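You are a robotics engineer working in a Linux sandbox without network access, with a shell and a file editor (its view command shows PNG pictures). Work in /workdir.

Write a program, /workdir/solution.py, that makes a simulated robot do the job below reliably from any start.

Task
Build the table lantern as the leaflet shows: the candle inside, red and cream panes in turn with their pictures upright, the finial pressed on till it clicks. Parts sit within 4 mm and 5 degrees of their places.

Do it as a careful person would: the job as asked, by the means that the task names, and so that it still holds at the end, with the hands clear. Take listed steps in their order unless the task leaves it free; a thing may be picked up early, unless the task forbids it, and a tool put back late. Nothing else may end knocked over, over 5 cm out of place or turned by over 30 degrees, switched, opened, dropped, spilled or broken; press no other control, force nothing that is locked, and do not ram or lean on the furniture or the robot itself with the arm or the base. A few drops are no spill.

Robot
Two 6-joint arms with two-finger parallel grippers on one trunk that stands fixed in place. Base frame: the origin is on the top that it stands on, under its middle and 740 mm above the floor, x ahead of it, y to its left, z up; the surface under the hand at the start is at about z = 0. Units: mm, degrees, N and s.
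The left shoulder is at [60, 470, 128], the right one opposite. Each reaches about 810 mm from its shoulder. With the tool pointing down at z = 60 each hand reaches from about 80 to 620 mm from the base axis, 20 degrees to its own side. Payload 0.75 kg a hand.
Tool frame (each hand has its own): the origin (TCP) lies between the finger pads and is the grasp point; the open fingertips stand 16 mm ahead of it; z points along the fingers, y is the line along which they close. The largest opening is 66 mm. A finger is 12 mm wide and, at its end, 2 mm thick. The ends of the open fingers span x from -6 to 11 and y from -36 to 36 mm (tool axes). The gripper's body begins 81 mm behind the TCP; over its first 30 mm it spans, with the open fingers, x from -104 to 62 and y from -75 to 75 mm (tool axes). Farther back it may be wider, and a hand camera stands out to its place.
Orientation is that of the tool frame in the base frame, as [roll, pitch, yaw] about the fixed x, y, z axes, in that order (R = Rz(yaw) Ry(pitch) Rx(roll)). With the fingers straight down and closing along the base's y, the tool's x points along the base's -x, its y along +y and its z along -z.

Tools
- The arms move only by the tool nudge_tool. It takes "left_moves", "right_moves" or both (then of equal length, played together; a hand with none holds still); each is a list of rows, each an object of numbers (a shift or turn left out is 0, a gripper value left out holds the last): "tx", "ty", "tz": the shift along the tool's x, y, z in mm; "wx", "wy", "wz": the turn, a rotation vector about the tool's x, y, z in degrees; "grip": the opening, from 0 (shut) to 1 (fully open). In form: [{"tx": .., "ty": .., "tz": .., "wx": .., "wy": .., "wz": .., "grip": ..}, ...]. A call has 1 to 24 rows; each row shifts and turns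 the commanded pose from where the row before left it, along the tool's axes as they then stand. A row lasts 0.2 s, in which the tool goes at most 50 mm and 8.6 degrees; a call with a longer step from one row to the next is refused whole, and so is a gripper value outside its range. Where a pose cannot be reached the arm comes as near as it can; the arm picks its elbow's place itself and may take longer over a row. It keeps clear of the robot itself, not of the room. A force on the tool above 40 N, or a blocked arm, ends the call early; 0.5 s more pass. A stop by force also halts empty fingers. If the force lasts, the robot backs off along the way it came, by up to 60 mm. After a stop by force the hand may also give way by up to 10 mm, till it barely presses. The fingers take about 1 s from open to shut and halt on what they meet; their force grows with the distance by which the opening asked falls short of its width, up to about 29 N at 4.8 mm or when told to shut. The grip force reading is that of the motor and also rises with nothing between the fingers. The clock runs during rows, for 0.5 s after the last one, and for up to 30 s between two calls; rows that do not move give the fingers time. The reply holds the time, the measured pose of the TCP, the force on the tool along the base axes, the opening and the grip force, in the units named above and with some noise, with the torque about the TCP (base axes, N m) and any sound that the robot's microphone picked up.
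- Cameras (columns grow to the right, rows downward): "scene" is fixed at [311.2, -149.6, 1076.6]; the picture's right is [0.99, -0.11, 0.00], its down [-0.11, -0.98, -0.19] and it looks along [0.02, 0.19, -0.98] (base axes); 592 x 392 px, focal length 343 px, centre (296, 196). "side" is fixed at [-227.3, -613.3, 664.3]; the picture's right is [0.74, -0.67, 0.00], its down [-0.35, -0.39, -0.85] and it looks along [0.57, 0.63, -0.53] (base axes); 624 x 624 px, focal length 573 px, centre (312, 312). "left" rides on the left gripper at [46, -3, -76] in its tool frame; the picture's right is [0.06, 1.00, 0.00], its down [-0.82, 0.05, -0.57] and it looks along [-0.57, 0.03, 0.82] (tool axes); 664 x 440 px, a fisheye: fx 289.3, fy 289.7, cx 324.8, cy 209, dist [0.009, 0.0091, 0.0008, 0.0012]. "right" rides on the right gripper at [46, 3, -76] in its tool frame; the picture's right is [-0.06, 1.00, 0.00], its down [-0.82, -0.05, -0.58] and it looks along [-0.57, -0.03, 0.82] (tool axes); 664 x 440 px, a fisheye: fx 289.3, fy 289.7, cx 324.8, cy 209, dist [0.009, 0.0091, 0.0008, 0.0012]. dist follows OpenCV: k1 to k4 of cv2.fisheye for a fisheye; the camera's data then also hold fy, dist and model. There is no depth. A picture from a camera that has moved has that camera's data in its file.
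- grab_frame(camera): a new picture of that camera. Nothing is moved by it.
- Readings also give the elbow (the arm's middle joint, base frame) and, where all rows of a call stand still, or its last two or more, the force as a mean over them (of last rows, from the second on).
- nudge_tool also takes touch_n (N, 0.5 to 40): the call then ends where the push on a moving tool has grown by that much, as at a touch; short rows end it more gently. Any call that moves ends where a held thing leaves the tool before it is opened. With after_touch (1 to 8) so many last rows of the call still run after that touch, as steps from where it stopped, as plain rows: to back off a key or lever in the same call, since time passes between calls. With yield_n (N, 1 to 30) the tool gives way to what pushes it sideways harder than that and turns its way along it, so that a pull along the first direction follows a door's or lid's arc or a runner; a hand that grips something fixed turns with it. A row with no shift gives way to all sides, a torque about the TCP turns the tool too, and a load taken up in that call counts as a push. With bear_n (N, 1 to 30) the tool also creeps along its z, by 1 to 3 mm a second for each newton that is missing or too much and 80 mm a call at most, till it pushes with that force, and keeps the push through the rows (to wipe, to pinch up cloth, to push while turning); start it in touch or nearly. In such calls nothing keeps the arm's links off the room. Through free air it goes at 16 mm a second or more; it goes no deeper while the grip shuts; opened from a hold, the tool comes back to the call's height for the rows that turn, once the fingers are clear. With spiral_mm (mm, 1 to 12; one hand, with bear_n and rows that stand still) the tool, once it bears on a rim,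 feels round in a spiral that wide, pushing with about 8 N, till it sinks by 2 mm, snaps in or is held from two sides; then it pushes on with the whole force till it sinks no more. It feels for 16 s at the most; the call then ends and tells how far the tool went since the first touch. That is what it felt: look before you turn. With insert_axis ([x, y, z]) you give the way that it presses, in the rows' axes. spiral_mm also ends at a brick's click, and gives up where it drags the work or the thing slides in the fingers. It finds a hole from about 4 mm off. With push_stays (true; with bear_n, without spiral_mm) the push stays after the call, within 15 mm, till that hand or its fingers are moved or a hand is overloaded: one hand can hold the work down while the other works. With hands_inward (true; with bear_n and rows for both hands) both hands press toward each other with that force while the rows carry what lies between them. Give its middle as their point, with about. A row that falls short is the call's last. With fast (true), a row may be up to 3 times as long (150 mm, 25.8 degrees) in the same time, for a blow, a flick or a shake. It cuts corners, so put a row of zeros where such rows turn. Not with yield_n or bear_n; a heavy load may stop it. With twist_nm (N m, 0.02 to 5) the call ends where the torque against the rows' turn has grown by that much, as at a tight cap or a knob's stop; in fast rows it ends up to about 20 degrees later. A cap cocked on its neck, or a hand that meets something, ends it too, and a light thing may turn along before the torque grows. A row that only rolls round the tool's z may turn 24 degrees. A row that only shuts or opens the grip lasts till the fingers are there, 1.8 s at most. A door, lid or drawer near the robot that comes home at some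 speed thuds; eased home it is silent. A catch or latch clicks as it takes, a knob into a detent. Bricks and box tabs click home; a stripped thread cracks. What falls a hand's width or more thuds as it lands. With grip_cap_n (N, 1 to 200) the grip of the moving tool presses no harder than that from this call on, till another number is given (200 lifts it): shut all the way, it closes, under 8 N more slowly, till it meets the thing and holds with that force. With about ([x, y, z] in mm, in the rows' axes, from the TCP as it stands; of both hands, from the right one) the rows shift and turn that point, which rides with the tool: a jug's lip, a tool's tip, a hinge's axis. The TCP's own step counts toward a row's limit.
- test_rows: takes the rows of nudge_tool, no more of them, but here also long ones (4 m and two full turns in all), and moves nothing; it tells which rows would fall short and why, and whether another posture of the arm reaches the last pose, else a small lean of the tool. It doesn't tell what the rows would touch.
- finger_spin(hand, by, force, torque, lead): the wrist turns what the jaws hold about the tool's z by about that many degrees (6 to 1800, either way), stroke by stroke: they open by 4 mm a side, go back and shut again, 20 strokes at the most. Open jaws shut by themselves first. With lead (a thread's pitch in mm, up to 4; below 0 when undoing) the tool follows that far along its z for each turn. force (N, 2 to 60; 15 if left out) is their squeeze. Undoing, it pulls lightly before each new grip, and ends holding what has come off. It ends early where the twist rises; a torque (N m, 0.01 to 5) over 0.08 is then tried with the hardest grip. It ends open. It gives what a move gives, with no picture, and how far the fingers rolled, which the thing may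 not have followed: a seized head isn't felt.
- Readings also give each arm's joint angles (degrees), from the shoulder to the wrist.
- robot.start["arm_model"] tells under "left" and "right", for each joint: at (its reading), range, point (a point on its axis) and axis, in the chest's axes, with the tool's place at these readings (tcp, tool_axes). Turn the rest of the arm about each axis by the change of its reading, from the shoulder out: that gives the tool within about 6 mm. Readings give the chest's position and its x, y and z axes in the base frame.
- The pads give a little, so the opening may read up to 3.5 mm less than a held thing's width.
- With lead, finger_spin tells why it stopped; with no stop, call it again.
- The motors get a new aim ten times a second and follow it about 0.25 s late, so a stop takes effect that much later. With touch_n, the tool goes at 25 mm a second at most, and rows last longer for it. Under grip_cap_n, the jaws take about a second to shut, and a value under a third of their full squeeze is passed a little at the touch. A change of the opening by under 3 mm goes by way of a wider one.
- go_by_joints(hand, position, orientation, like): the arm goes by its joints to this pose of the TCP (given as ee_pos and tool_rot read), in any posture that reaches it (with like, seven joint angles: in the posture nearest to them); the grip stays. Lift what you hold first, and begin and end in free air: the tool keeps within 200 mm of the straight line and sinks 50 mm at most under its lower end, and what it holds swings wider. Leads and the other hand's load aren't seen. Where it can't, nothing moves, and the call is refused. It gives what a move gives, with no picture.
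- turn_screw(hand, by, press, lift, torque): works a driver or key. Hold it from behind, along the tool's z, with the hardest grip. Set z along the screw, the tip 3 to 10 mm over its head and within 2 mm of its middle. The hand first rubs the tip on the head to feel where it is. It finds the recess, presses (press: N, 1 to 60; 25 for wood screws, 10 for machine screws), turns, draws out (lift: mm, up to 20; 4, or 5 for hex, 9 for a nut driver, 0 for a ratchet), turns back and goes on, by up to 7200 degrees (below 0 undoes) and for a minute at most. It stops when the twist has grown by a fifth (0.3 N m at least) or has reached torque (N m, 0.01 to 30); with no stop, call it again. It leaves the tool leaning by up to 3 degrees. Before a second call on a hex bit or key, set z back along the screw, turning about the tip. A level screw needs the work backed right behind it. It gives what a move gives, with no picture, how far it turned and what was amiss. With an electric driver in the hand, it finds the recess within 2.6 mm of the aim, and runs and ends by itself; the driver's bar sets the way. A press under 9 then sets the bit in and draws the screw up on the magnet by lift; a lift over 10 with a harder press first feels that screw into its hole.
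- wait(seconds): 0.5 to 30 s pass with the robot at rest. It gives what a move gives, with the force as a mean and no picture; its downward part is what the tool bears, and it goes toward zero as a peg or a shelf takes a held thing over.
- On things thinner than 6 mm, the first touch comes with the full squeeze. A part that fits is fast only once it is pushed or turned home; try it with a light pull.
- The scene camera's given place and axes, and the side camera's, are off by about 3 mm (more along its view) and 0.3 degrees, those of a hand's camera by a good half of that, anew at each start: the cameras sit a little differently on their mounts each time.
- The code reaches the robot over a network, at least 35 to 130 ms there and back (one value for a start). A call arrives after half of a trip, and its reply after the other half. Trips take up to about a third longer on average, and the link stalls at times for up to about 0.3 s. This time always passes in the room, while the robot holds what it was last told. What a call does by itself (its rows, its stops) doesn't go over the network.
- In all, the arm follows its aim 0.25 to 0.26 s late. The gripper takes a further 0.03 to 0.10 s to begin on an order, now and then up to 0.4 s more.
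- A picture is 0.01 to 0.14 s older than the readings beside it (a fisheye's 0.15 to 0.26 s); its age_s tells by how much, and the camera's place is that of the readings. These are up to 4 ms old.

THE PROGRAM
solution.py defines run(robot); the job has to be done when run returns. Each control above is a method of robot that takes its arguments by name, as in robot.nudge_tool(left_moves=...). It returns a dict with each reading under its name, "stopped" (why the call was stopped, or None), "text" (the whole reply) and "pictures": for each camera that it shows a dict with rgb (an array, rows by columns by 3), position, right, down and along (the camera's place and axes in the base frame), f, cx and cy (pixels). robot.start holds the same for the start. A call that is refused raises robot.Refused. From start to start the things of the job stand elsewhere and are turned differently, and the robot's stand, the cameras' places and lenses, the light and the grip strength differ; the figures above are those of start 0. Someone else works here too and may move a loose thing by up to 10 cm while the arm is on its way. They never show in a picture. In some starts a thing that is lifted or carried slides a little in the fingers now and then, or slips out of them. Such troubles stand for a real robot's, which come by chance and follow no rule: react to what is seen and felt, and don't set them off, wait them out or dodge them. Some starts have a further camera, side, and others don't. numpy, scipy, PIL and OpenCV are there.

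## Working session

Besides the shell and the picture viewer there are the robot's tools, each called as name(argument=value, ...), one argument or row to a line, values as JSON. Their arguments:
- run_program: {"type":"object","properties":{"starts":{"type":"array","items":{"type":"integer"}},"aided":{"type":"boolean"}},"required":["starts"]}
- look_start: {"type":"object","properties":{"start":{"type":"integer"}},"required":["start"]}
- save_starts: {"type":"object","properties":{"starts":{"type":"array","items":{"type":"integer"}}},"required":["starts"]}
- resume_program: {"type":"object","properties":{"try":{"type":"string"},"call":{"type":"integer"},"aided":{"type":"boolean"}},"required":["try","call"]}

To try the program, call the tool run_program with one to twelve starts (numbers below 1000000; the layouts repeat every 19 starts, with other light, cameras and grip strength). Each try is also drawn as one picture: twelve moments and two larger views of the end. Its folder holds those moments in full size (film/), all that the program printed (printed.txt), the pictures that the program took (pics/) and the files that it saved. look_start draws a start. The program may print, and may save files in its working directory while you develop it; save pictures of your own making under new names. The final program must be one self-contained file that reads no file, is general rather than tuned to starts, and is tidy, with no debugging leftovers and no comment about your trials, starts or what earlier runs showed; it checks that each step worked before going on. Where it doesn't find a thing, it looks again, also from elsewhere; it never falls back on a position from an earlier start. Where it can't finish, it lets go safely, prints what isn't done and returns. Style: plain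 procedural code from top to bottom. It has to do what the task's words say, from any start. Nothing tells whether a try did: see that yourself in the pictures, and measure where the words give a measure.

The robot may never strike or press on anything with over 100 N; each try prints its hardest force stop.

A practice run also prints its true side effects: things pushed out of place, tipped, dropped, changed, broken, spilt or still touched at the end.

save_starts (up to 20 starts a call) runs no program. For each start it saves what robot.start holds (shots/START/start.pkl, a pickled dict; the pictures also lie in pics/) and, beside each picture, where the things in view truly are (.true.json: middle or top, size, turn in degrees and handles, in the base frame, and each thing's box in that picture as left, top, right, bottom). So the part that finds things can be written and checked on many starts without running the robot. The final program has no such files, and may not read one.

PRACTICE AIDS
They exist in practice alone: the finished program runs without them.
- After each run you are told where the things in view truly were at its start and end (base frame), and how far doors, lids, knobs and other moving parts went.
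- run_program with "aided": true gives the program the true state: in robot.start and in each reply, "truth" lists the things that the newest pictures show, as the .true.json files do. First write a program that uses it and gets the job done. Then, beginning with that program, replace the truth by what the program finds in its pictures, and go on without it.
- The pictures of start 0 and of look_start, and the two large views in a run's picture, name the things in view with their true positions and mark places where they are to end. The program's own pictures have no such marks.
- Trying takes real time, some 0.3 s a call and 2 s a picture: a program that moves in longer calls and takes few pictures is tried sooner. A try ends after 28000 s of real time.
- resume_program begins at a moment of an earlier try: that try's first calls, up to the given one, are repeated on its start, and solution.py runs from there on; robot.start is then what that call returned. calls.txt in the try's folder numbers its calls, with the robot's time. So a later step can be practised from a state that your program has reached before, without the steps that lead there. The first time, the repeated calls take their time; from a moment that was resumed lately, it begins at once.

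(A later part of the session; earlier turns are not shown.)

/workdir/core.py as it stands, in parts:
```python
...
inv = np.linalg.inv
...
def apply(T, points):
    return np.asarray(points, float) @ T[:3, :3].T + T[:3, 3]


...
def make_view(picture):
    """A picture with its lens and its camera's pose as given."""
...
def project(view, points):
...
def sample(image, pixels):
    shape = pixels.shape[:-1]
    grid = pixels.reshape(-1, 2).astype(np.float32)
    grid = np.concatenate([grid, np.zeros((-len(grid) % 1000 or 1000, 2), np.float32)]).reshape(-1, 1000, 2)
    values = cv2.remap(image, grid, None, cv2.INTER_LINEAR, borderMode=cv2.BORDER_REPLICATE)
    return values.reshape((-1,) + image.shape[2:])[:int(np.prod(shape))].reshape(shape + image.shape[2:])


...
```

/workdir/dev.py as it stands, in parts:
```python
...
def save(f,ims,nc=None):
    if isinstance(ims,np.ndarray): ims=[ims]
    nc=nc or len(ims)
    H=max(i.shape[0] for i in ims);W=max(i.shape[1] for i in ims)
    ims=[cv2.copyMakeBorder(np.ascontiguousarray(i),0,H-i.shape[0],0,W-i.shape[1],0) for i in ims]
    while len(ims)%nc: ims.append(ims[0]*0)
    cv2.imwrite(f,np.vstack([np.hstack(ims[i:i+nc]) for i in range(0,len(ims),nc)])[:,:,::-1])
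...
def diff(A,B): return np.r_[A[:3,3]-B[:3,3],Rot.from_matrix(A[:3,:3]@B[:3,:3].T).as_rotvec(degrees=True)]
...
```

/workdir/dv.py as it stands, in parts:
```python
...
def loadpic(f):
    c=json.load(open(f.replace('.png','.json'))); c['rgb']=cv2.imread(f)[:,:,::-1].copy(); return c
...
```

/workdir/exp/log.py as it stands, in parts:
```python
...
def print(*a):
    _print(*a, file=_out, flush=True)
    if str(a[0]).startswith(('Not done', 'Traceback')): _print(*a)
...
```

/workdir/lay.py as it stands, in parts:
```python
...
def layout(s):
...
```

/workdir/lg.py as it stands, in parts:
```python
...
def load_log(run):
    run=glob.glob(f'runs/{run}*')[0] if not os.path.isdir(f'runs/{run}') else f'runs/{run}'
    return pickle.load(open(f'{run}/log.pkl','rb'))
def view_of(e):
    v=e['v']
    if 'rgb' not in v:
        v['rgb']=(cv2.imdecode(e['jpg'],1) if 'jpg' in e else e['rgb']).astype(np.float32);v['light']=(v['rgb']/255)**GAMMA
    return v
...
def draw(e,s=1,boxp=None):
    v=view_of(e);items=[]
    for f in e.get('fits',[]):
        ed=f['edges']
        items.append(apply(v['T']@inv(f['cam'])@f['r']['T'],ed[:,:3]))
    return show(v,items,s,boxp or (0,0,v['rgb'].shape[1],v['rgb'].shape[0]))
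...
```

View /workdir/v/a.png

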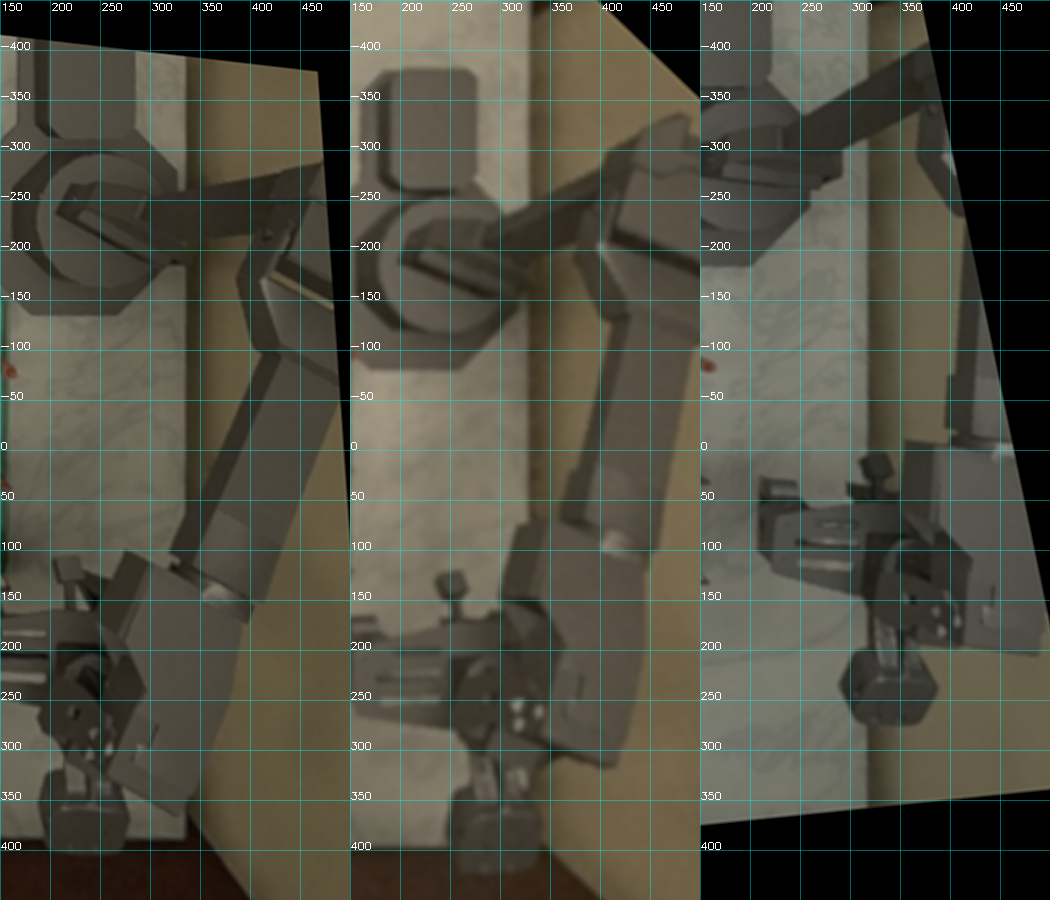

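```bash
cd /workdir && tail -4 runs/014_start5/calls.txt; tail -4 runs/014_start7/calls.txt; cat > solution.py <<'E'
def run(robot):
    s=robot.start
    print(s['left_elbow'],s['left_joint angles'],s['stopped'])
E
cat > t8.py <<'E'
from lay import *
for s in range(19):
    L=layout(s);v=make_view(loadpic(f'shots/{s}/pics/000_scene.png'))
    ys=np.arange(270,400,2.);out=[]
    for xs in (np.arange(-120,100,10),np.arange(100,330,10)):
        P=apply(L['rack'],np.array([[(x,y,0) for x in xs] for y in ys]));c=sample(v['rgb'],project(v,P));b=c[...,2]/c[...,1];b=np.percentile(c[...,2],70,axis=1)
        out.append(ys[np.argmin(np.diff(b))]+1)
    print(s,L['rack'][:2,3],out)
E
python3 t8.py
```

```text
28 50.9 s wait
29 51.0 s grab_frame
30 54.2 s nudge_tool
31 56.9 s nudge_tool
29 56.0 s wait
30 56.1 s grab_frame
31 58.8 s nudge_tool
32 60.0 s nudge_tool
0 [346. 260.] [np.float64(319.0), np.float64(319.0)]
1 [346. 260.] [np.float64(327.0), np.float64(331.0)]
2 [346. 310.] [np.float64(327.0), np.float64(293.0)]
3 [290. 255.] [np.float64(333.0), np.float64(323.0)]
4 [396. 310.] [np.float64(335.0), np.float64(335.0)]
5 [296. 260.] [np.float64(335.0), np.float64(305.0)]
6 [296. 260.] [np.float64(325.0), np.float64(329.0)]
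7 [246. 260.] [np.float64(327.0), np.float64(291.0)]
8 [274. 256.] [np.float64(333.0), np.float64(273.0)]
9 [246. 260.] [np.float64(313.0), np.float64(313.0)]
10 [346. 260.] [np.float64(279.0), np.float64(381.0)]
11 [346. 310.] [np.float64(333.0), np.float64(333.0)]
12 [346. 310.] [np.float64(329.0), np.float64(317.0)]
13 [285. 258.] [np.float64(331.0), np.float64(325.0)]
14 [346. 310.] [np.float64(317.0), np.float64(315.0)]
15 [296. 310.] [np.float64(323.0), np.float64(321.0)]
16 [338. 309.] [np.float64(287.0), np.float64(315.0)]
17 [296. 260.] [np.float64(323.0), np.float64(323.0)]
18 [346. 260.] [np.float64(325.0), np.float64(325.0)]
```

resume_program(
  try="014_start5",
  call=30,
)

```text
start 5: the program ran to its end; ended at 54 s after 0 calls; force stops 0; side effects: none; picture: runs/015_start5/film.png
truly, at the start (base frame, mm): lantern plinth middle [292.0, -24.0, 13.0], turned -98.0 degrees; battery candle middle [-4.0, -183.0, 38.0], turned 149.0 degrees; lantern post middle [191.0, 372.0, 69.0], turned -90.0 degrees; red pane middle [296.0, 350.0, 62.0], turned -90.0 degrees; lantern post middle [191.0, 327.0, 69.0], turned -90.0 degrees; cream pane middle [386.0, 350.0, 62.0], turned -90.0 degrees; lantern post middle [191.0, 282.0, 69.0], turned -90.0 degrees; red pane middle [296.0, 260.0, 62.0], turned -90.0 degrees; lantern post middle [191.0, 237.0, 69.0], turned -90.0 degrees; cream pane middle [386.0, 260.0, 62.0], turned -90.0 degrees; lantern post middle [191.0, 192.0, 69.0], turned -90.0 degrees; red pane middle [296.0, 170.0, 62.0], turned -90.0 degrees; lantern post middle [191.0, 147.0, 69.0], turned -90.0 degrees; cream pane middle [386.0, 170.0, 62.0], turned -90.0 degrees; lantern roof middle [323.0, -280.0, 41.0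], turned -90.0 degrees; brass finial middle [71.0, -139.0, 20.0], turned 82.0 degrees
truly, at the end (base frame, mm): lantern plinth middle [292.0, -24.0, 13.0], turned -98.0 degrees; battery candle middle [-4.0, -183.0, 38.0], turned 149.0 degrees; lantern post middle [191.0, 372.0, 69.0], turned -90.0 degrees; red pane middle [296.0, 350.0, 62.0], turned -90.0 degrees; lantern post middle [191.0, 327.0, 69.0], turned -90.0 degrees; cream pane middle [386.0, 350.0, 62.0], turned -90.0 degrees; lantern post middle [191.0, 282.0, 69.0], turned -90.0 degrees; red pane middle [296.0, 260.0, 62.0], turned -90.0 degrees; lantern post middle [191.0, 237.0, 69.0], turned -90.0 degrees; cream pane middle [386.0, 260.0, 62.0], turned -90.0 degrees; lantern post middle [191.0, 192.0, 69.0], turned -90.0 degrees; red pane middle [296.0, 170.0, 62.0], turned -90.0 degrees; lantern post middle [191.0, 147.0, 69.0], turned -90.0 degrees; cream pane middle [386.0, 170.0, 62.0], turned -90.0 degrees; lantern roof middle [323.0, -280.0, 41.0], turned -90.0 degrees; brass finial middle [71.0, -139.0, 20.0], turned 82.0 degrees
[17.0, 535.1, 424.0] [56.6, -25.9, 0.0, 114.1, -9.4, 79.1, 46.8] stopped in row 10 (left hand): the arm was blocked (upper arm on something outside); the commanded pose is now the measured one
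```

resume_program(
  try="014_start7",
  call=31,
)

```text
start 7: the program ran to its end; ended at 59 s after 0 calls; force stops 0; side effects: none; picture: runs/016_start7/film.png
truly, at the start (base frame, mm): lantern plinth middle [252.0, -3.0, 13.0], turned 174.0 degrees; battery candle middle [53.0, -82.0, 38.0], turned 32.0 degrees; lantern post middle [141.0, 372.0, 69.0], turned -90.0 degrees; red pane middle [246.0, 350.0, 62.0], turned -90.0 degrees; lantern post middle [141.0, 327.0, 69.0], turned -90.0 degrees; cream pane middle [336.0, 350.0, 62.0], turned -90.0 degrees; lantern post middle [141.0, 282.0, 69.0], turned -90.0 degrees; red pane middle [246.0, 260.0, 62.0], turned -90.0 degrees; lantern post middle [141.0, 237.0, 69.0], turned -90.0 degrees; cream pane middle [336.0, 260.0, 62.0], turned -90.0 degrees; lantern post middle [141.0, 192.0, 69.0], turned -90.0 degrees; red pane middle [246.0, 170.0, 62.0], turned -90.0 degrees; lantern post middle [141.0, 147.0, 69.0], turned -90.0 degrees; cream pane middle [336.0, 170.0, 62.0], turned -90.0 degrees; lantern roof middle [273.0, -280.0, 41.0], turned -90.0 degrees; brass finial middle [20.0, -293.0, 20.0], turned -38.0 degrees
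truly, at the end (base frame, mm): lantern plinth middle [252.0, -3.0, 13.0], turned 174.0 degrees; battery candle middle [53.0, -82.0, 38.0], turned 32.0 degrees; lantern post middle [141.0, 372.0, 69.0], turned -90.0 degrees; red pane middle [246.0, 350.0, 62.0], turned -90.0 degrees; lantern post middle [141.0, 327.0, 69.0], turned -90.0 degrees; cream pane middle [336.0, 350.0, 62.0], turned -90.0 degrees; lantern post middle [141.0, 282.0, 69.0], turned -90.0 degrees; red pane middle [246.0, 260.0, 62.0], turned -90.0 degrees; lantern post middle [141.0, 237.0, 69.0], turned -90.0 degrees; cream pane middle [336.0, 260.0, 62.0], turned -90.0 degrees; lantern post middle [141.0, 192.0, 69.0], turned -90.0 degrees; red pane middle [246.0, 170.0, 62.0], turned -90.0 degrees; lantern post middle [141.0, 147.0, 69.0], turned -90.0 degrees; cream pane middle [336.0, 170.0, 62.0], turned -90.0 degrees; lantern roof middle [273.0, -280.0, 41.0], turned -90.0 degrees; brass finial middle [20.0, -293.0, 20.0], turned -38.0 degrees
[37.1, 520.0, 429.0] [65.8, -21.6, 0.0, 111.0, -14.5, 86.6, 49.4] stopped in row 10 (left hand): the arm was blocked (upper arm on something outside); the commanded pose is now the measured one
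```

```bash
cd /workdir && awk '/== mount post 2/{c++} c>=1' runs/014_start14/log.txt | head -62 | cut -c1-150; echo ......; awk '/== mount post 4/{c++} c>=1' runs/014_start14/log.txt | head -40 | cut -c1-150
```

```text
 444.1 == mount post 2
 444.1  plan post 2 {'cost': 0.13, 'side': 'left', 'grasp': 20, 'first': 300.0, 'second': 315.0}
 446.0   grip left 30 30.5
 448.4   travel left [233. 246. 202.] [-1.08 -0.9   5.74] [ 50. -28. 123.   5.  61.  -8.]
     fit 68 rack 1.00 225 [-0.18  0.04  0.66  0.06 -0.1   0.02]
     fit 68 post 0.93 149 [-0.28 -0.21  0.4   0.18 -0.21 -0.01]
     fit 69 rack 1.00 237 [-0.09  0.16  0.53  0.06 -0.09  0.05]
     fit 69 post 0.93 160 [ 0.11 -0.62  0.09 -0.01 -0.3  -0.01]
 456.6   settle [-0.27 -0.52 -0.21] [ 0.09  0.02 -0.  ]
 457.9   grip left 0 11.5
 461.7   travel left [211. 109. 282.] [-2.35 -0.95 -3.27] [68. -7. 90.  2. 74.  0.]
     fit 70 post 0.77 146 [ 2.12 -4.07 -0.01 -1.63 -1.69  0.  ]
     fit 70 post 0.79 147 [  4.07 -10.25   2.95  -5.94  -3.13   0.  ]
     fit 70 plinth 0.68 517 [ 0.07 -0.35 -0.8   0.08  0.07  0.11]
     fit 71 post 0.55 141 [-4.18 11.09  3.75  5.12  1.69 -0.  ]
     fit 71 post 0.78 120 [-5.87 12.91  4.12  6.72  2.23 -0.  ]
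     fit 71 plinth 0.57 288 [-0.05 -0.05 -0.27  0.13 -0.1   0.21]
     fit 71 plinth 0.57 288 [-0.05 -0.02 -0.23  0.15 -0.12  0.23]
 468.6 locate plinth
 474.5   travel left [270. 470. 268.] [-1.99 -1.17  3.35] [ -0. -35. 114.   2.  88.   3.]
 474.5 confirm plinth [182.5  27.5]
 479.2   travel right [182.  27. 175.] [-3.85 -0.36  3.21] [75. 32. 52.  3. 96.  4.]
     fit 73 plinth 0.69 533 [-3.19  5.84 -0.76  0.28  0.17  0.16]
     fit 73 plinth 0.69 533 [-3.19  5.83 -0.74  0.3   0.14 15.16]
     fit 73 plinth 0.69 533 [ -3.19   5.83  -0.75   0.25   0.21 -14.84]
     fit 73 plinth 0.45 552 [ -2.24   5.17   0.19  -0.5    0.33 -28.58]
     fit 73 plinth 0.26 518 [ 12.16   1.38  -0.43  -0.43  -0.2  -14.37]
Trouble: the plinth was not where it had been.
 480.3 == mount post 2
 485.9   travel right [ 270. -470.  268.] [-0.7   2.02  2.81] [ -2. -35. 114.   4.  90.   3.]
 488.9   travel left [213. 108. 280.] [-0.79 -3.27  4.98] [ 67. -11.  95.   3.  65.  -1.]
     fit 74 post 0.80 150 [ 2.38 -3.91  0.58 -1.63 -1.03  0.  ]
     fit 74 post 0.78 153 [-2.83  7.04 -3.7   3.51  0.61 -0.  ]
     fit 74 plinth 0.69 386 [ 0.71  0.3  -0.52  0.04 -0.07 -0.03]
     fit 75 post 0.98 93 [-1.42  3.06  6.98  1.76  0.85  0.  ]
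     fit 75 post 0.98 93 [-5.35 12.67  8.36  6.95  2.21 -0.  ]
     fit 75 plinth 0.61 230 [-0.7   0.73 -0.37  0.14  0.05  0.02]
 501.8   settle [-0.18 -0.04  0.89] [ 0.08  0.14 -0.22]
     fit 76 post 0.78 91 [ 0.51  0.53 -0.09  0.26 -0.24  0.  ]
     fit 76 post 0.67 96 [ 0.37 -5.93  0.13 -2.26 -0.45  0.  ]
     fit 76 plinth 0.60 305 [-0.08  0.5   0.07  0.25 -0.05  0.14]
     fit 76 plinth 0.60 305 [-0.09  0.51  0.09  0.26 -0.07  0.17]
 502.8   try from [-0.52  0.46 18.6   0.22  0.29 -0.11] in hand [-13.35  -0.15   9.39   0.61   7.45   0.04]
 505.3   go_on [ 0.57 -1.45  5.25 -0.6  -0.44  0.01] [-0.2, 1.6, 7.3]
 506.5   try -> False
     fit 77 post 0.61 108 [-6.14  3.66 -0.86  2.07  1.18 -0.  ]
     fit 77 post 0.74 92 [-9.32  9.71 -6.8   4.46  1.83 -0.  ]
     fit 77 plinth 0.55 271 [-0.26  0.13 -0.69  0.23 -0.29  0.29]
     fit 77 plinth 0.55 271 [-0.26  0.15 -0.64  0.22 -0.28  0.3 ]
 511.1   settle [0.74 0.04 0.84] [-0.11 -0.21 -0.06]
 511.1   try from [ 0.17  0.71 18.84  0.16 -0.18 -0.06] in hand [-13.07  -5.33  -5.31  -0.17   4.82   0.09]
 512.9   go_on [-1.4  -0.88 -1.12 -0.03  0.34 -0.21] [0.1, 0.9, 2.2]
 513.7   go_on [-0.47 -0.85 -0.21  0.08  0.1  -0.28] [0.3, -0.5, 3.1]
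     fit 78 post 0.67 95 [-4.47 -2.77  1.43 -0.79  0.73  0.  ]
     fit 78 post 0.69 101 [-6.47 22.89 -9.21  6.39 -0.06 -0.  ]
     fit 78 plinth 0.55 277 [-0.31  0.06 -0.76  0.15 -0.2   0.3 ]
     fit 78 plinth 0.55 277 [-0.32  0.04 -0.77  0.17 -0.2   0.29]
 517.1   try -> False
     fit 79 post 0.60 102 [-4.87  1.35  0.11  0.79  0.84 -0.  ]
     fit 79 post 0.98 83 [-4.41 10.68  9.09  5.43  1.37 -0.  ]
     fit 79 plinth 0.55 259 [-0.25  0.6  -0.16  0.12 -0.24  0.39]
     fit 79 plinth 0.55 258 [-0.25  0.58 -0.22  0.13 -0.25  0.38]
......
 694.4 == mount post 4
 694.4  plan post 4 {'cost': 0.25, 'side': 'left', 'grasp': 20, 'first': 45.0, 'second': 255.0}
 696.5   grip left 30 30.4
 703.5   travel left [231. 332. 202.] [-1.27 -0.2   3.21] [ 57. -27. 122. -18.  84. 107.]
     fit 105 rack 1.00 263 [ 0.   -0.47 -0.13 -0.09 -0.04 -0.01]
     fit 105 post 0.65 144 [-0.07 -0.05 -0.33  0.12 -0.18  0.  ]
     fit 106 rack 1.00 282 [-0.3  -0.59 -0.34 -0.11  0.02  0.01]
     fit 106 post 0.73 141 [ 0.56 -0.01 -1.04  0.01 -0.37 -0.01]
 710.1   settle [ 0.35 -0.79  0.51] [-0.1   0.13  0.15]
 711.6   grip left 0 11.4
 717.6   travel left [230. 115. 283.] [-2.13 -0.83 -2.25] [64. -6. 89.  3. 74. -4.]
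     fit 107 post 0.75 148 [-0.75  0.35  1.01  0.09 -0.18 -0.  ]
     fit 107 post 0.75 149 [-0.76  0.41  1.51 -0.18 -0.31 -0.  ]
     fit 107 plinth 0.63 621 [ 0.3  -0.06 -1.47  0.18 -0.03 -0.01]
     fit 108 post 0.78 148 [-0.07  0.08  0.04  0.03  0.02 -0.  ]
     fit 108 post 0.78 148 [-0.83  0.44  1.43 -0.06 -0.25 -0.  ]
     fit 108 plinth 0.63 462 [-0.02  1.35 -0.62 -0.23  0.26  0.16]
 728.6   settle [-0.33  0.56  0.34] [ 0.09  0.19 -0.11]
     fit 109 post 0.74 147 [  5.21 -10.06   0.06  -4.54  -2.38   0.  ]
     fit 109 post 0.69 123 [  7.07 -15.09   3.42  -7.86  -4.2    0.  ]
     fit 109 plinth 0.65 405 [-0.61  0.12 -0.17 -0.13  0.37  0.12]
 731.7   settle [-0.   -0.43  0.67] [-0.11 -0.27 -0.09]
 731.7   try from [ 0.4  -0.28 18.67  0.21 -0.2  -0.09] in hand [16.58  1.37  3.54  1.22 -8.82 -0.1 ]
 733.4   go_on [ 0.24 -2.73  6.53 -0.93 -0.16 -0.52] [0.9, -1.1, 9.7]
 734.4   try -> False
 737.1   settle [ 0.66  0.67 -0.23] [ 0.25  0.13 -0.03]
     fit 110 post 0.62 125 [-3.    5.41  1.29  2.18  1.27  0.  ]
     fit 110 post 0.65 123 [ 4.12 -9.72  2.67 -5.83 -2.99  0.  ]
     fit 110 plinth 0.64 427 [-0.84 -0.2  -0.89  0.39  0.03 -0.29]
 741.6   settle [-0.11  0.82 -0.94] [ 0.32  0.05 -0.12]
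 741.6   try from [-0.92  0.21 17.05  0.07  0.32 -0.12] in hand [ 9.98  0.36  4.34  0.77 -6.51 -0.06]
 743.1   go_on [ 1.9  -3.34  8.1  -1.33 -0.68 -0.15] [3.5, -6.2, 12.5]
 744.1   try -> False
 745.5   settle [-0.51 -0.36 -0.24] [-0.08 -0.04  0.05]
     fit 111 post 0.69 104 [-3.37  6.98  0.76  3.18  1.55  0.  ]
     fit 111 post 0.64 104 [ 0.65 -2.69  2.81 -2.1  -1.21  0.  ]
     fit 111 plinth 0.65 409 [-0.56 -0.32 -1.23  0.4  -0.42  0.29]
 752.6   settle [ 0.71  0.16 -1.18] [-0.15 -0.12 -0.12]
 752.6   try from [ 0.03  0.87 16.81  0.06 -0.19 -0.12] in hand [ 2.4  -0.35  3.11  0.41 -2.39  0.02]
 754.2   go_on [ 0.54 -0.22  8.26 -0.47 -0.15 -0.17] [1.7, -0.5, 6.7]
```

```bash
cd /workdir && cat >> lg.py <<'E'
E
python3 - <<'E'
from lg import *
L=load_log('014_start14');ims=[]
for i in (70,75,76,77,108,109,110,111):
    e=L[i];fs=[f for f in e['fits'] if f['name']=='post'];b=max(fs,key=lambda f:f['r']['score'])
    im=draw(dict(e,fits=[b]),3.2,(250,0,390,220));cv2.putText(im,str(i),(5,15),0,.6,(255,255,255));ims.append(im)
save('v/a.png',ims,4)
E
```

```text
(no output)
```

View /workdir/v/a.png

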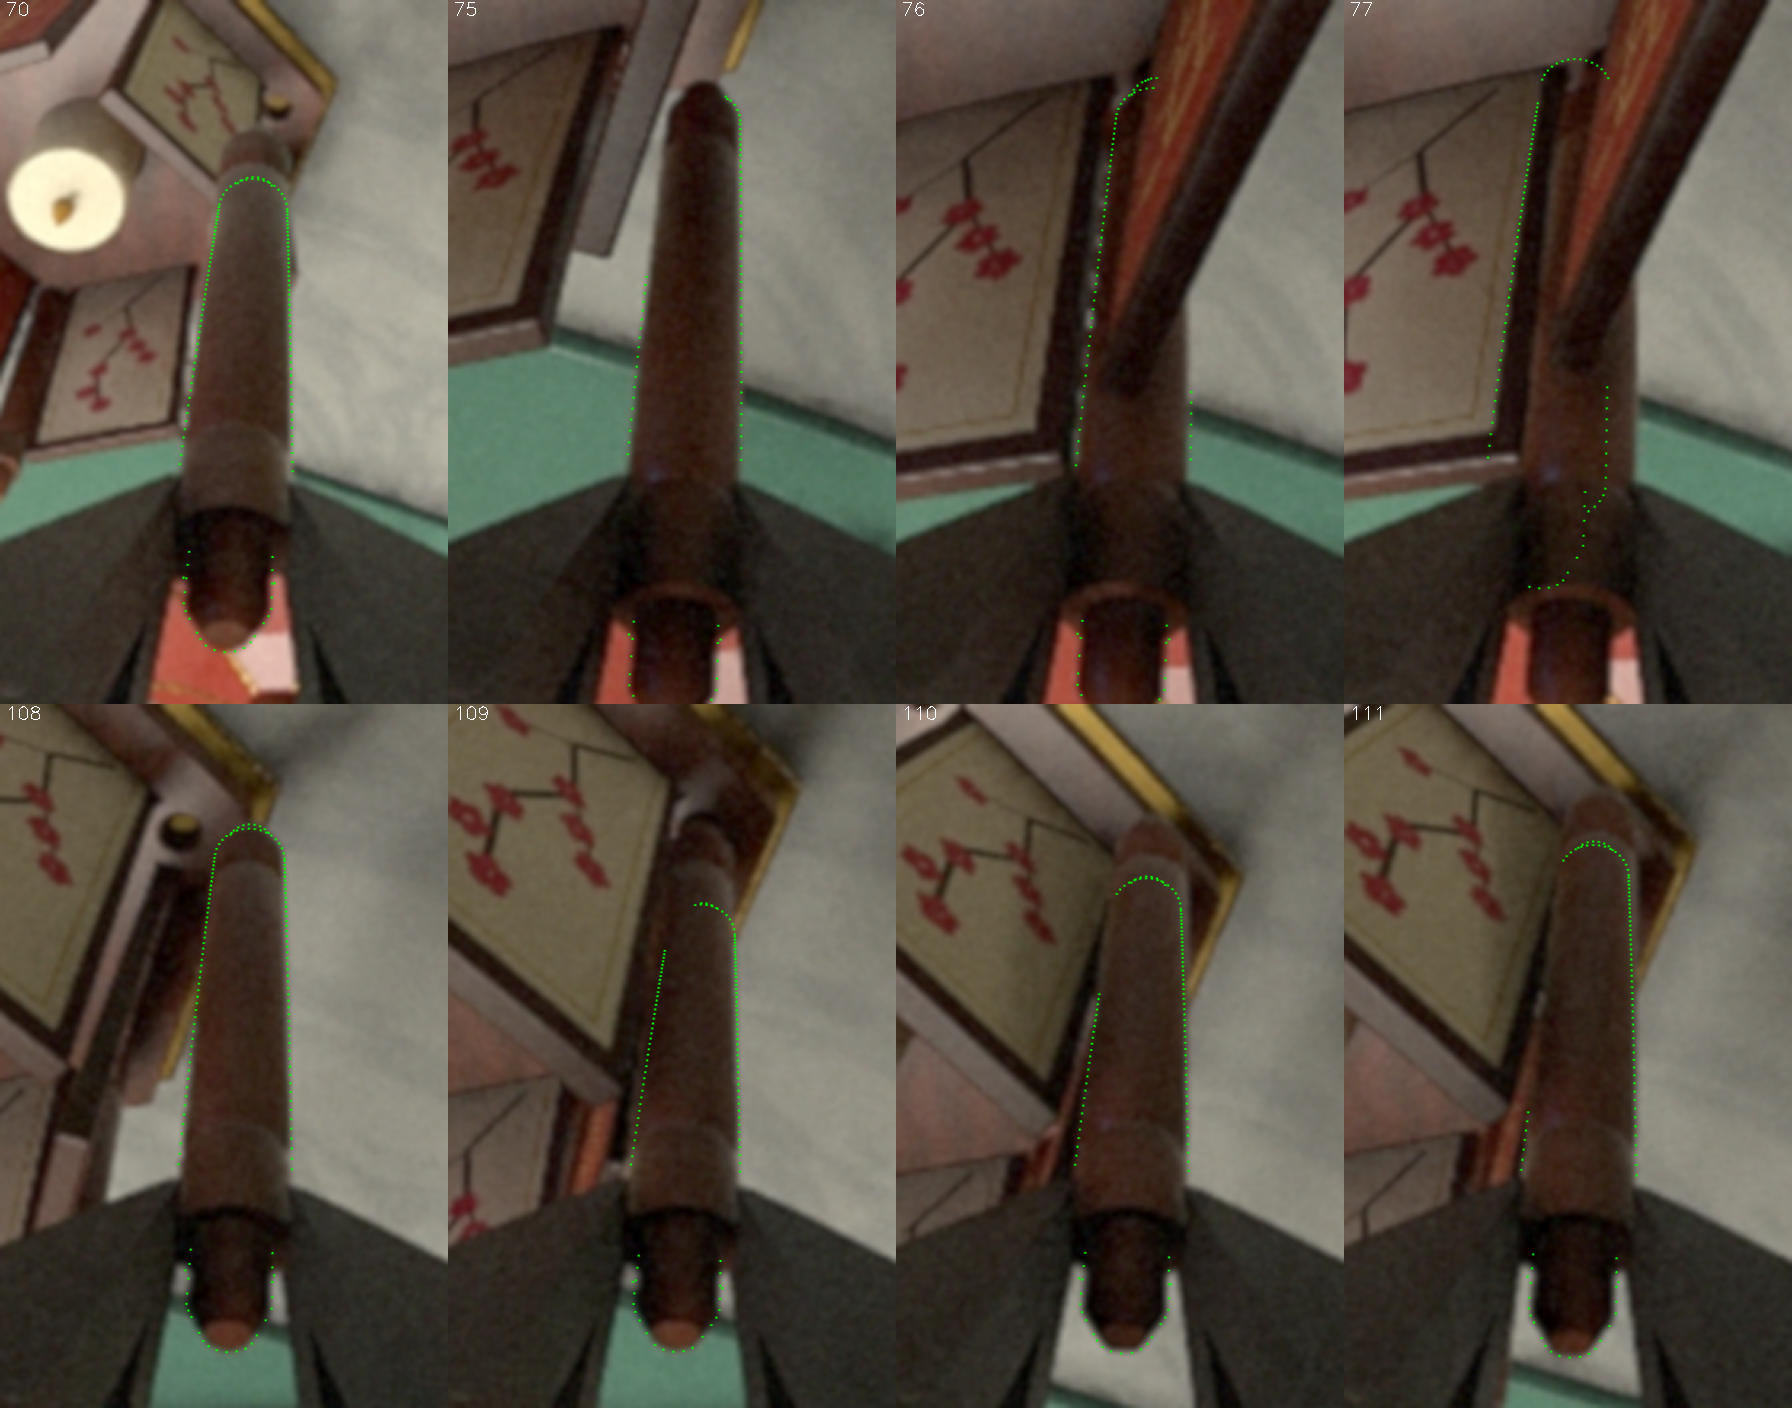

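```bash
cd /workdir && grep -E "TRUE|sits off|==|Trouble|!!|try " runs/014_start2/log.txt | cut -c1-150 | grep -v "try from" | tr '\n' ';' | sed 's/  */ /g; s/== mount/\n==/g' | cut -c1-320; echo; tail -32 runs/014_start2/log.txt | head -16 | cut -c1-150; python3 - <<'E'
from lg import *
L=load_log('014_start2');ims=[];n=len(L)
for i in (n-4,n-3):
    e=L[i];im=draw(e,1.6,(120,0,540,260));cv2.putText(im,str(i),(5,15),0,.6,(255,255,255));ims.append(im)
L=load_log('014_start14')
for i in (73,107):
    e=L[i];fs=[f for f in e['fits'] if f['name']=='plinth'][:1]
    im=draw(dict(e,fits=fs),1.6,(120,0,540,260));cv2.putText(im,str(i),(5,15),0,.6,(255,255,255));ims.append(im)
save('v/a.png',ims,2)
E
```

```text
 68.4 == set_aside candle; 110.1 TRUE move battery candle [137.0, 139.0, 63.0] 106.0 -> [141.0, 139.0, 38.0] 105.0 0; 139.4 TRUE move lantern plinth [356.0, 37.0, 13.0] 84.0 -> [292.0, 36.0, 13.0] 88.0 0; 139.4 
== candle; 171.3 try -> True;candle sits off by [-0.71 0.25 0.08 -0.18 -0.09 0.01]; TRUE battery candle off [-0.41 1.35] foot 10.0 tilt 0 yaw -30.0; 175.7 
== red pane 3; 211.3 try -> True;red pane 3 sits off by [ 0.35 0.57 -0.11 -0.05 -0.3 -0.04]; TRUE red pane off [-0.31 0.37] foot 10.0 tilt 0 yaw 0.0; 215.8 
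== red pane 2; 252.1 try -> True;red pane 2 sits off by [ 0.27 0.1 0.25 0.05 -0.29 0.03]; TRUE red pane off [-0.53 -0.01] foot 10.0 tilt 0 yaw -1.0; 256.6 
== red pane 1; 290.7 try -> True;red pane 1 sits off by [ 1. -0.16 0.08 -0.08 -0.42 -0.13]; TRUE red pane off [-0.06 -1.01] foot 10.0 tilt 0 yaw -1.0; 295.1 
== cream pane 3; 338.1 try -> True;cream pane 3 sits off by [ 0.09 -0.54 0.13 -0.11 -0.15 0.04]; TRUE cream pane off [-0.09 -0.01] foot 10.0 tilt 0 yaw 0.0; 342.5 
== cream pane 2; 383.8 try -> True;cream pane 2 sits off by [ 0.52 -0.42 0.11 0.02 -0.35 0.02]; TRUE cream pane off [ 0. -0.85] foot 10.0 tilt 0 yaw 0.0; 388.3 
== cream pane 1;Trouble: the plinth was not where it had been.; 419.3 
== cream pane 1;Trouble: the plinth was not where it had been.; 437.0 
== cream pane 1;Trouble: the plinth was not where it had been.; 454.9 
== cream pane 1;Trouble: the plinth was not where it had been.; 472.6 
== cream pane 1;Trouble: the plinth was not where it had been.;

     fit 70 pane 0.99 256 [-0.11  0.13 -0.    0.23 -0.04  0.11]
     fit 70 plinth 0.51 47 [-0.17 -0.27  0.2  -0.04 -0.04 -0.14]
     fit 70 plinth 0.57 47 [-0.6   0.01  0.46 -0.08 -0.09 -0.53]
 463.6 locate plinth
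 467.3   travel left [270. 470. 268.] [-0.68  1.06 -0.1 ] [ -3. -34. 114.   5.  90.  -2.]
 467.3 confirm plinth [287.5  40. ]
 471.5   travel right [272.   5. 170.] [-0.37  0.33 -0.77] [67. 22. 72. -2. 71. -1.]
     fit 72 plinth 0.85 194 [ 2.26 -1.01  0.02 -0.06  0.04  0.03]
     fit 72 plinth 0.86 194 [ 2.26 -1.    0.01 -0.05  0.04 15.03]
     fit 72 plinth 0.85 194 [  2.27  -1.     0.01  -0.06   0.03 -14.97]
     fit 72 plinth 0.24 180 [ 0.75 -0.73  0.11  0.   -0.15 -0.39]
     fit 72 plinth 0.23 147 [  0.49 -12.11   0.91   0.24  -0.13  12.33]
Trouble: the plinth was not where it had been.
 472.6 == mount cream pane 1
 477.1   travel right [ 270. -470.  268.] [-0.69  2.09  0.3 ] [  1. -35. 114.  -1.  90.  -1.]
 480.2   travel left [262.  92. 269.] [-3.02 -2.77 -0.19] [60. -0. 85.  5. 74. -1.]
```

View /workdir/v/a.png

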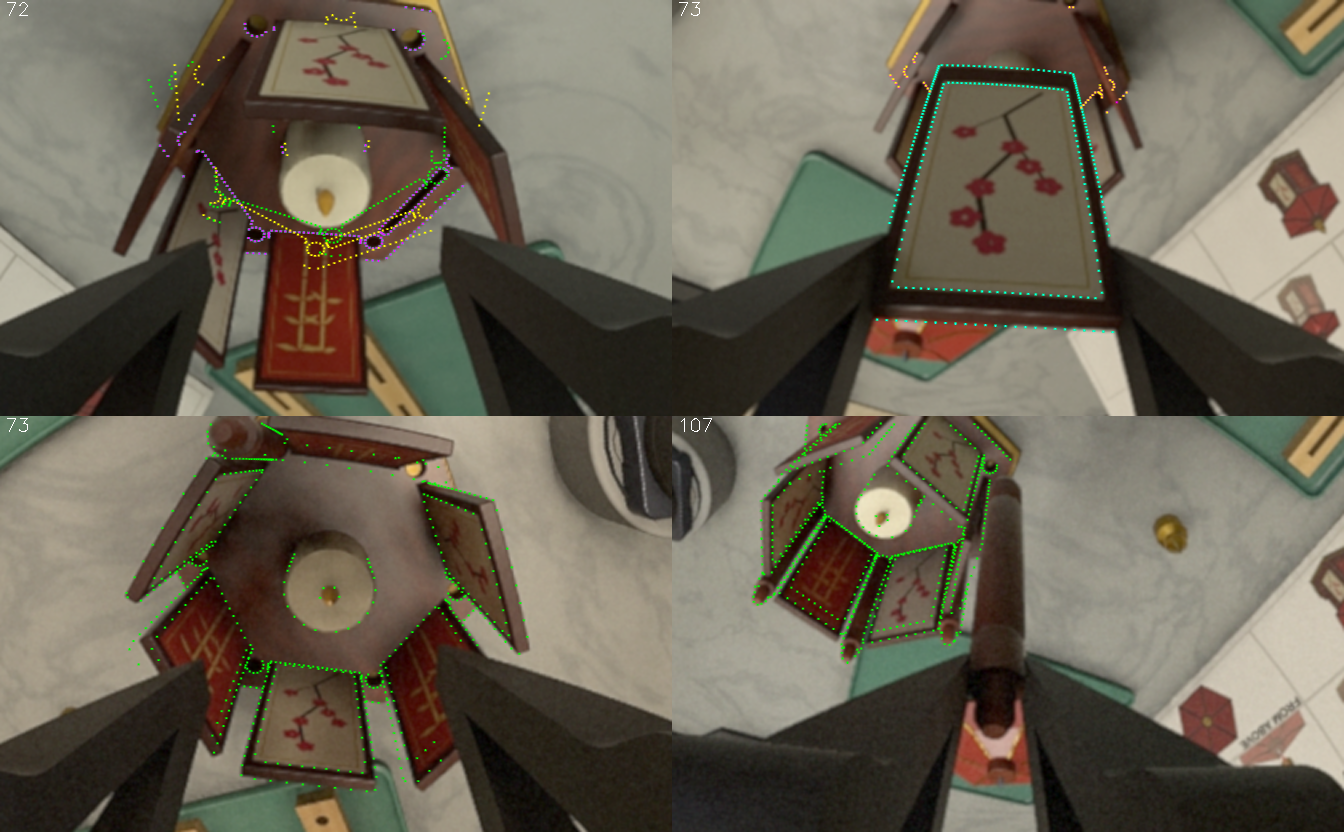

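```bash
cd /workdir && python3 - <<'E'
from lg import *
ims=[]
for run,ids in (('014_start14',(69,75,106,108)),('013_start0',(72,79))):
  L=load_log(run)
  for i in ids:
    e=L[i];fs=[f for f in e['fits'] if f['name']=='post']
    if not fs: continue
    f=max(fs,key=lambda f:f['r']['score']);v=dict(view_of(e),T=f['cam']);T=f['r']['T'];eye=apply(inv(T),v['T'][:3,3]);b=np.arctan2(eye[1],eye[0])
    A,Z=np.meshgrid(np.linspace(-1.5,1.5,120),np.arange(130*6,-6*6,-1)/6)
    P=apply(T,np.stack([6.5*np.cos(b+A),6.5*np.sin(b+A),Z],-1))
    im=np.clip(sample(v['rgb'],project(v,P))*2.2,0,255).astype(np.uint8).copy()
    for z in range(0,130,10): cv2.line(im,(0,(130-z)*6),(10,(130-z)*6),(0,255,0));cv2.putText(im,str(z),(12,(130-z)*6+4),0,.35,(0,255,0))
    ims.append(im)
save('v/a.png',ims,6)
E
```

```text
(no output)
```

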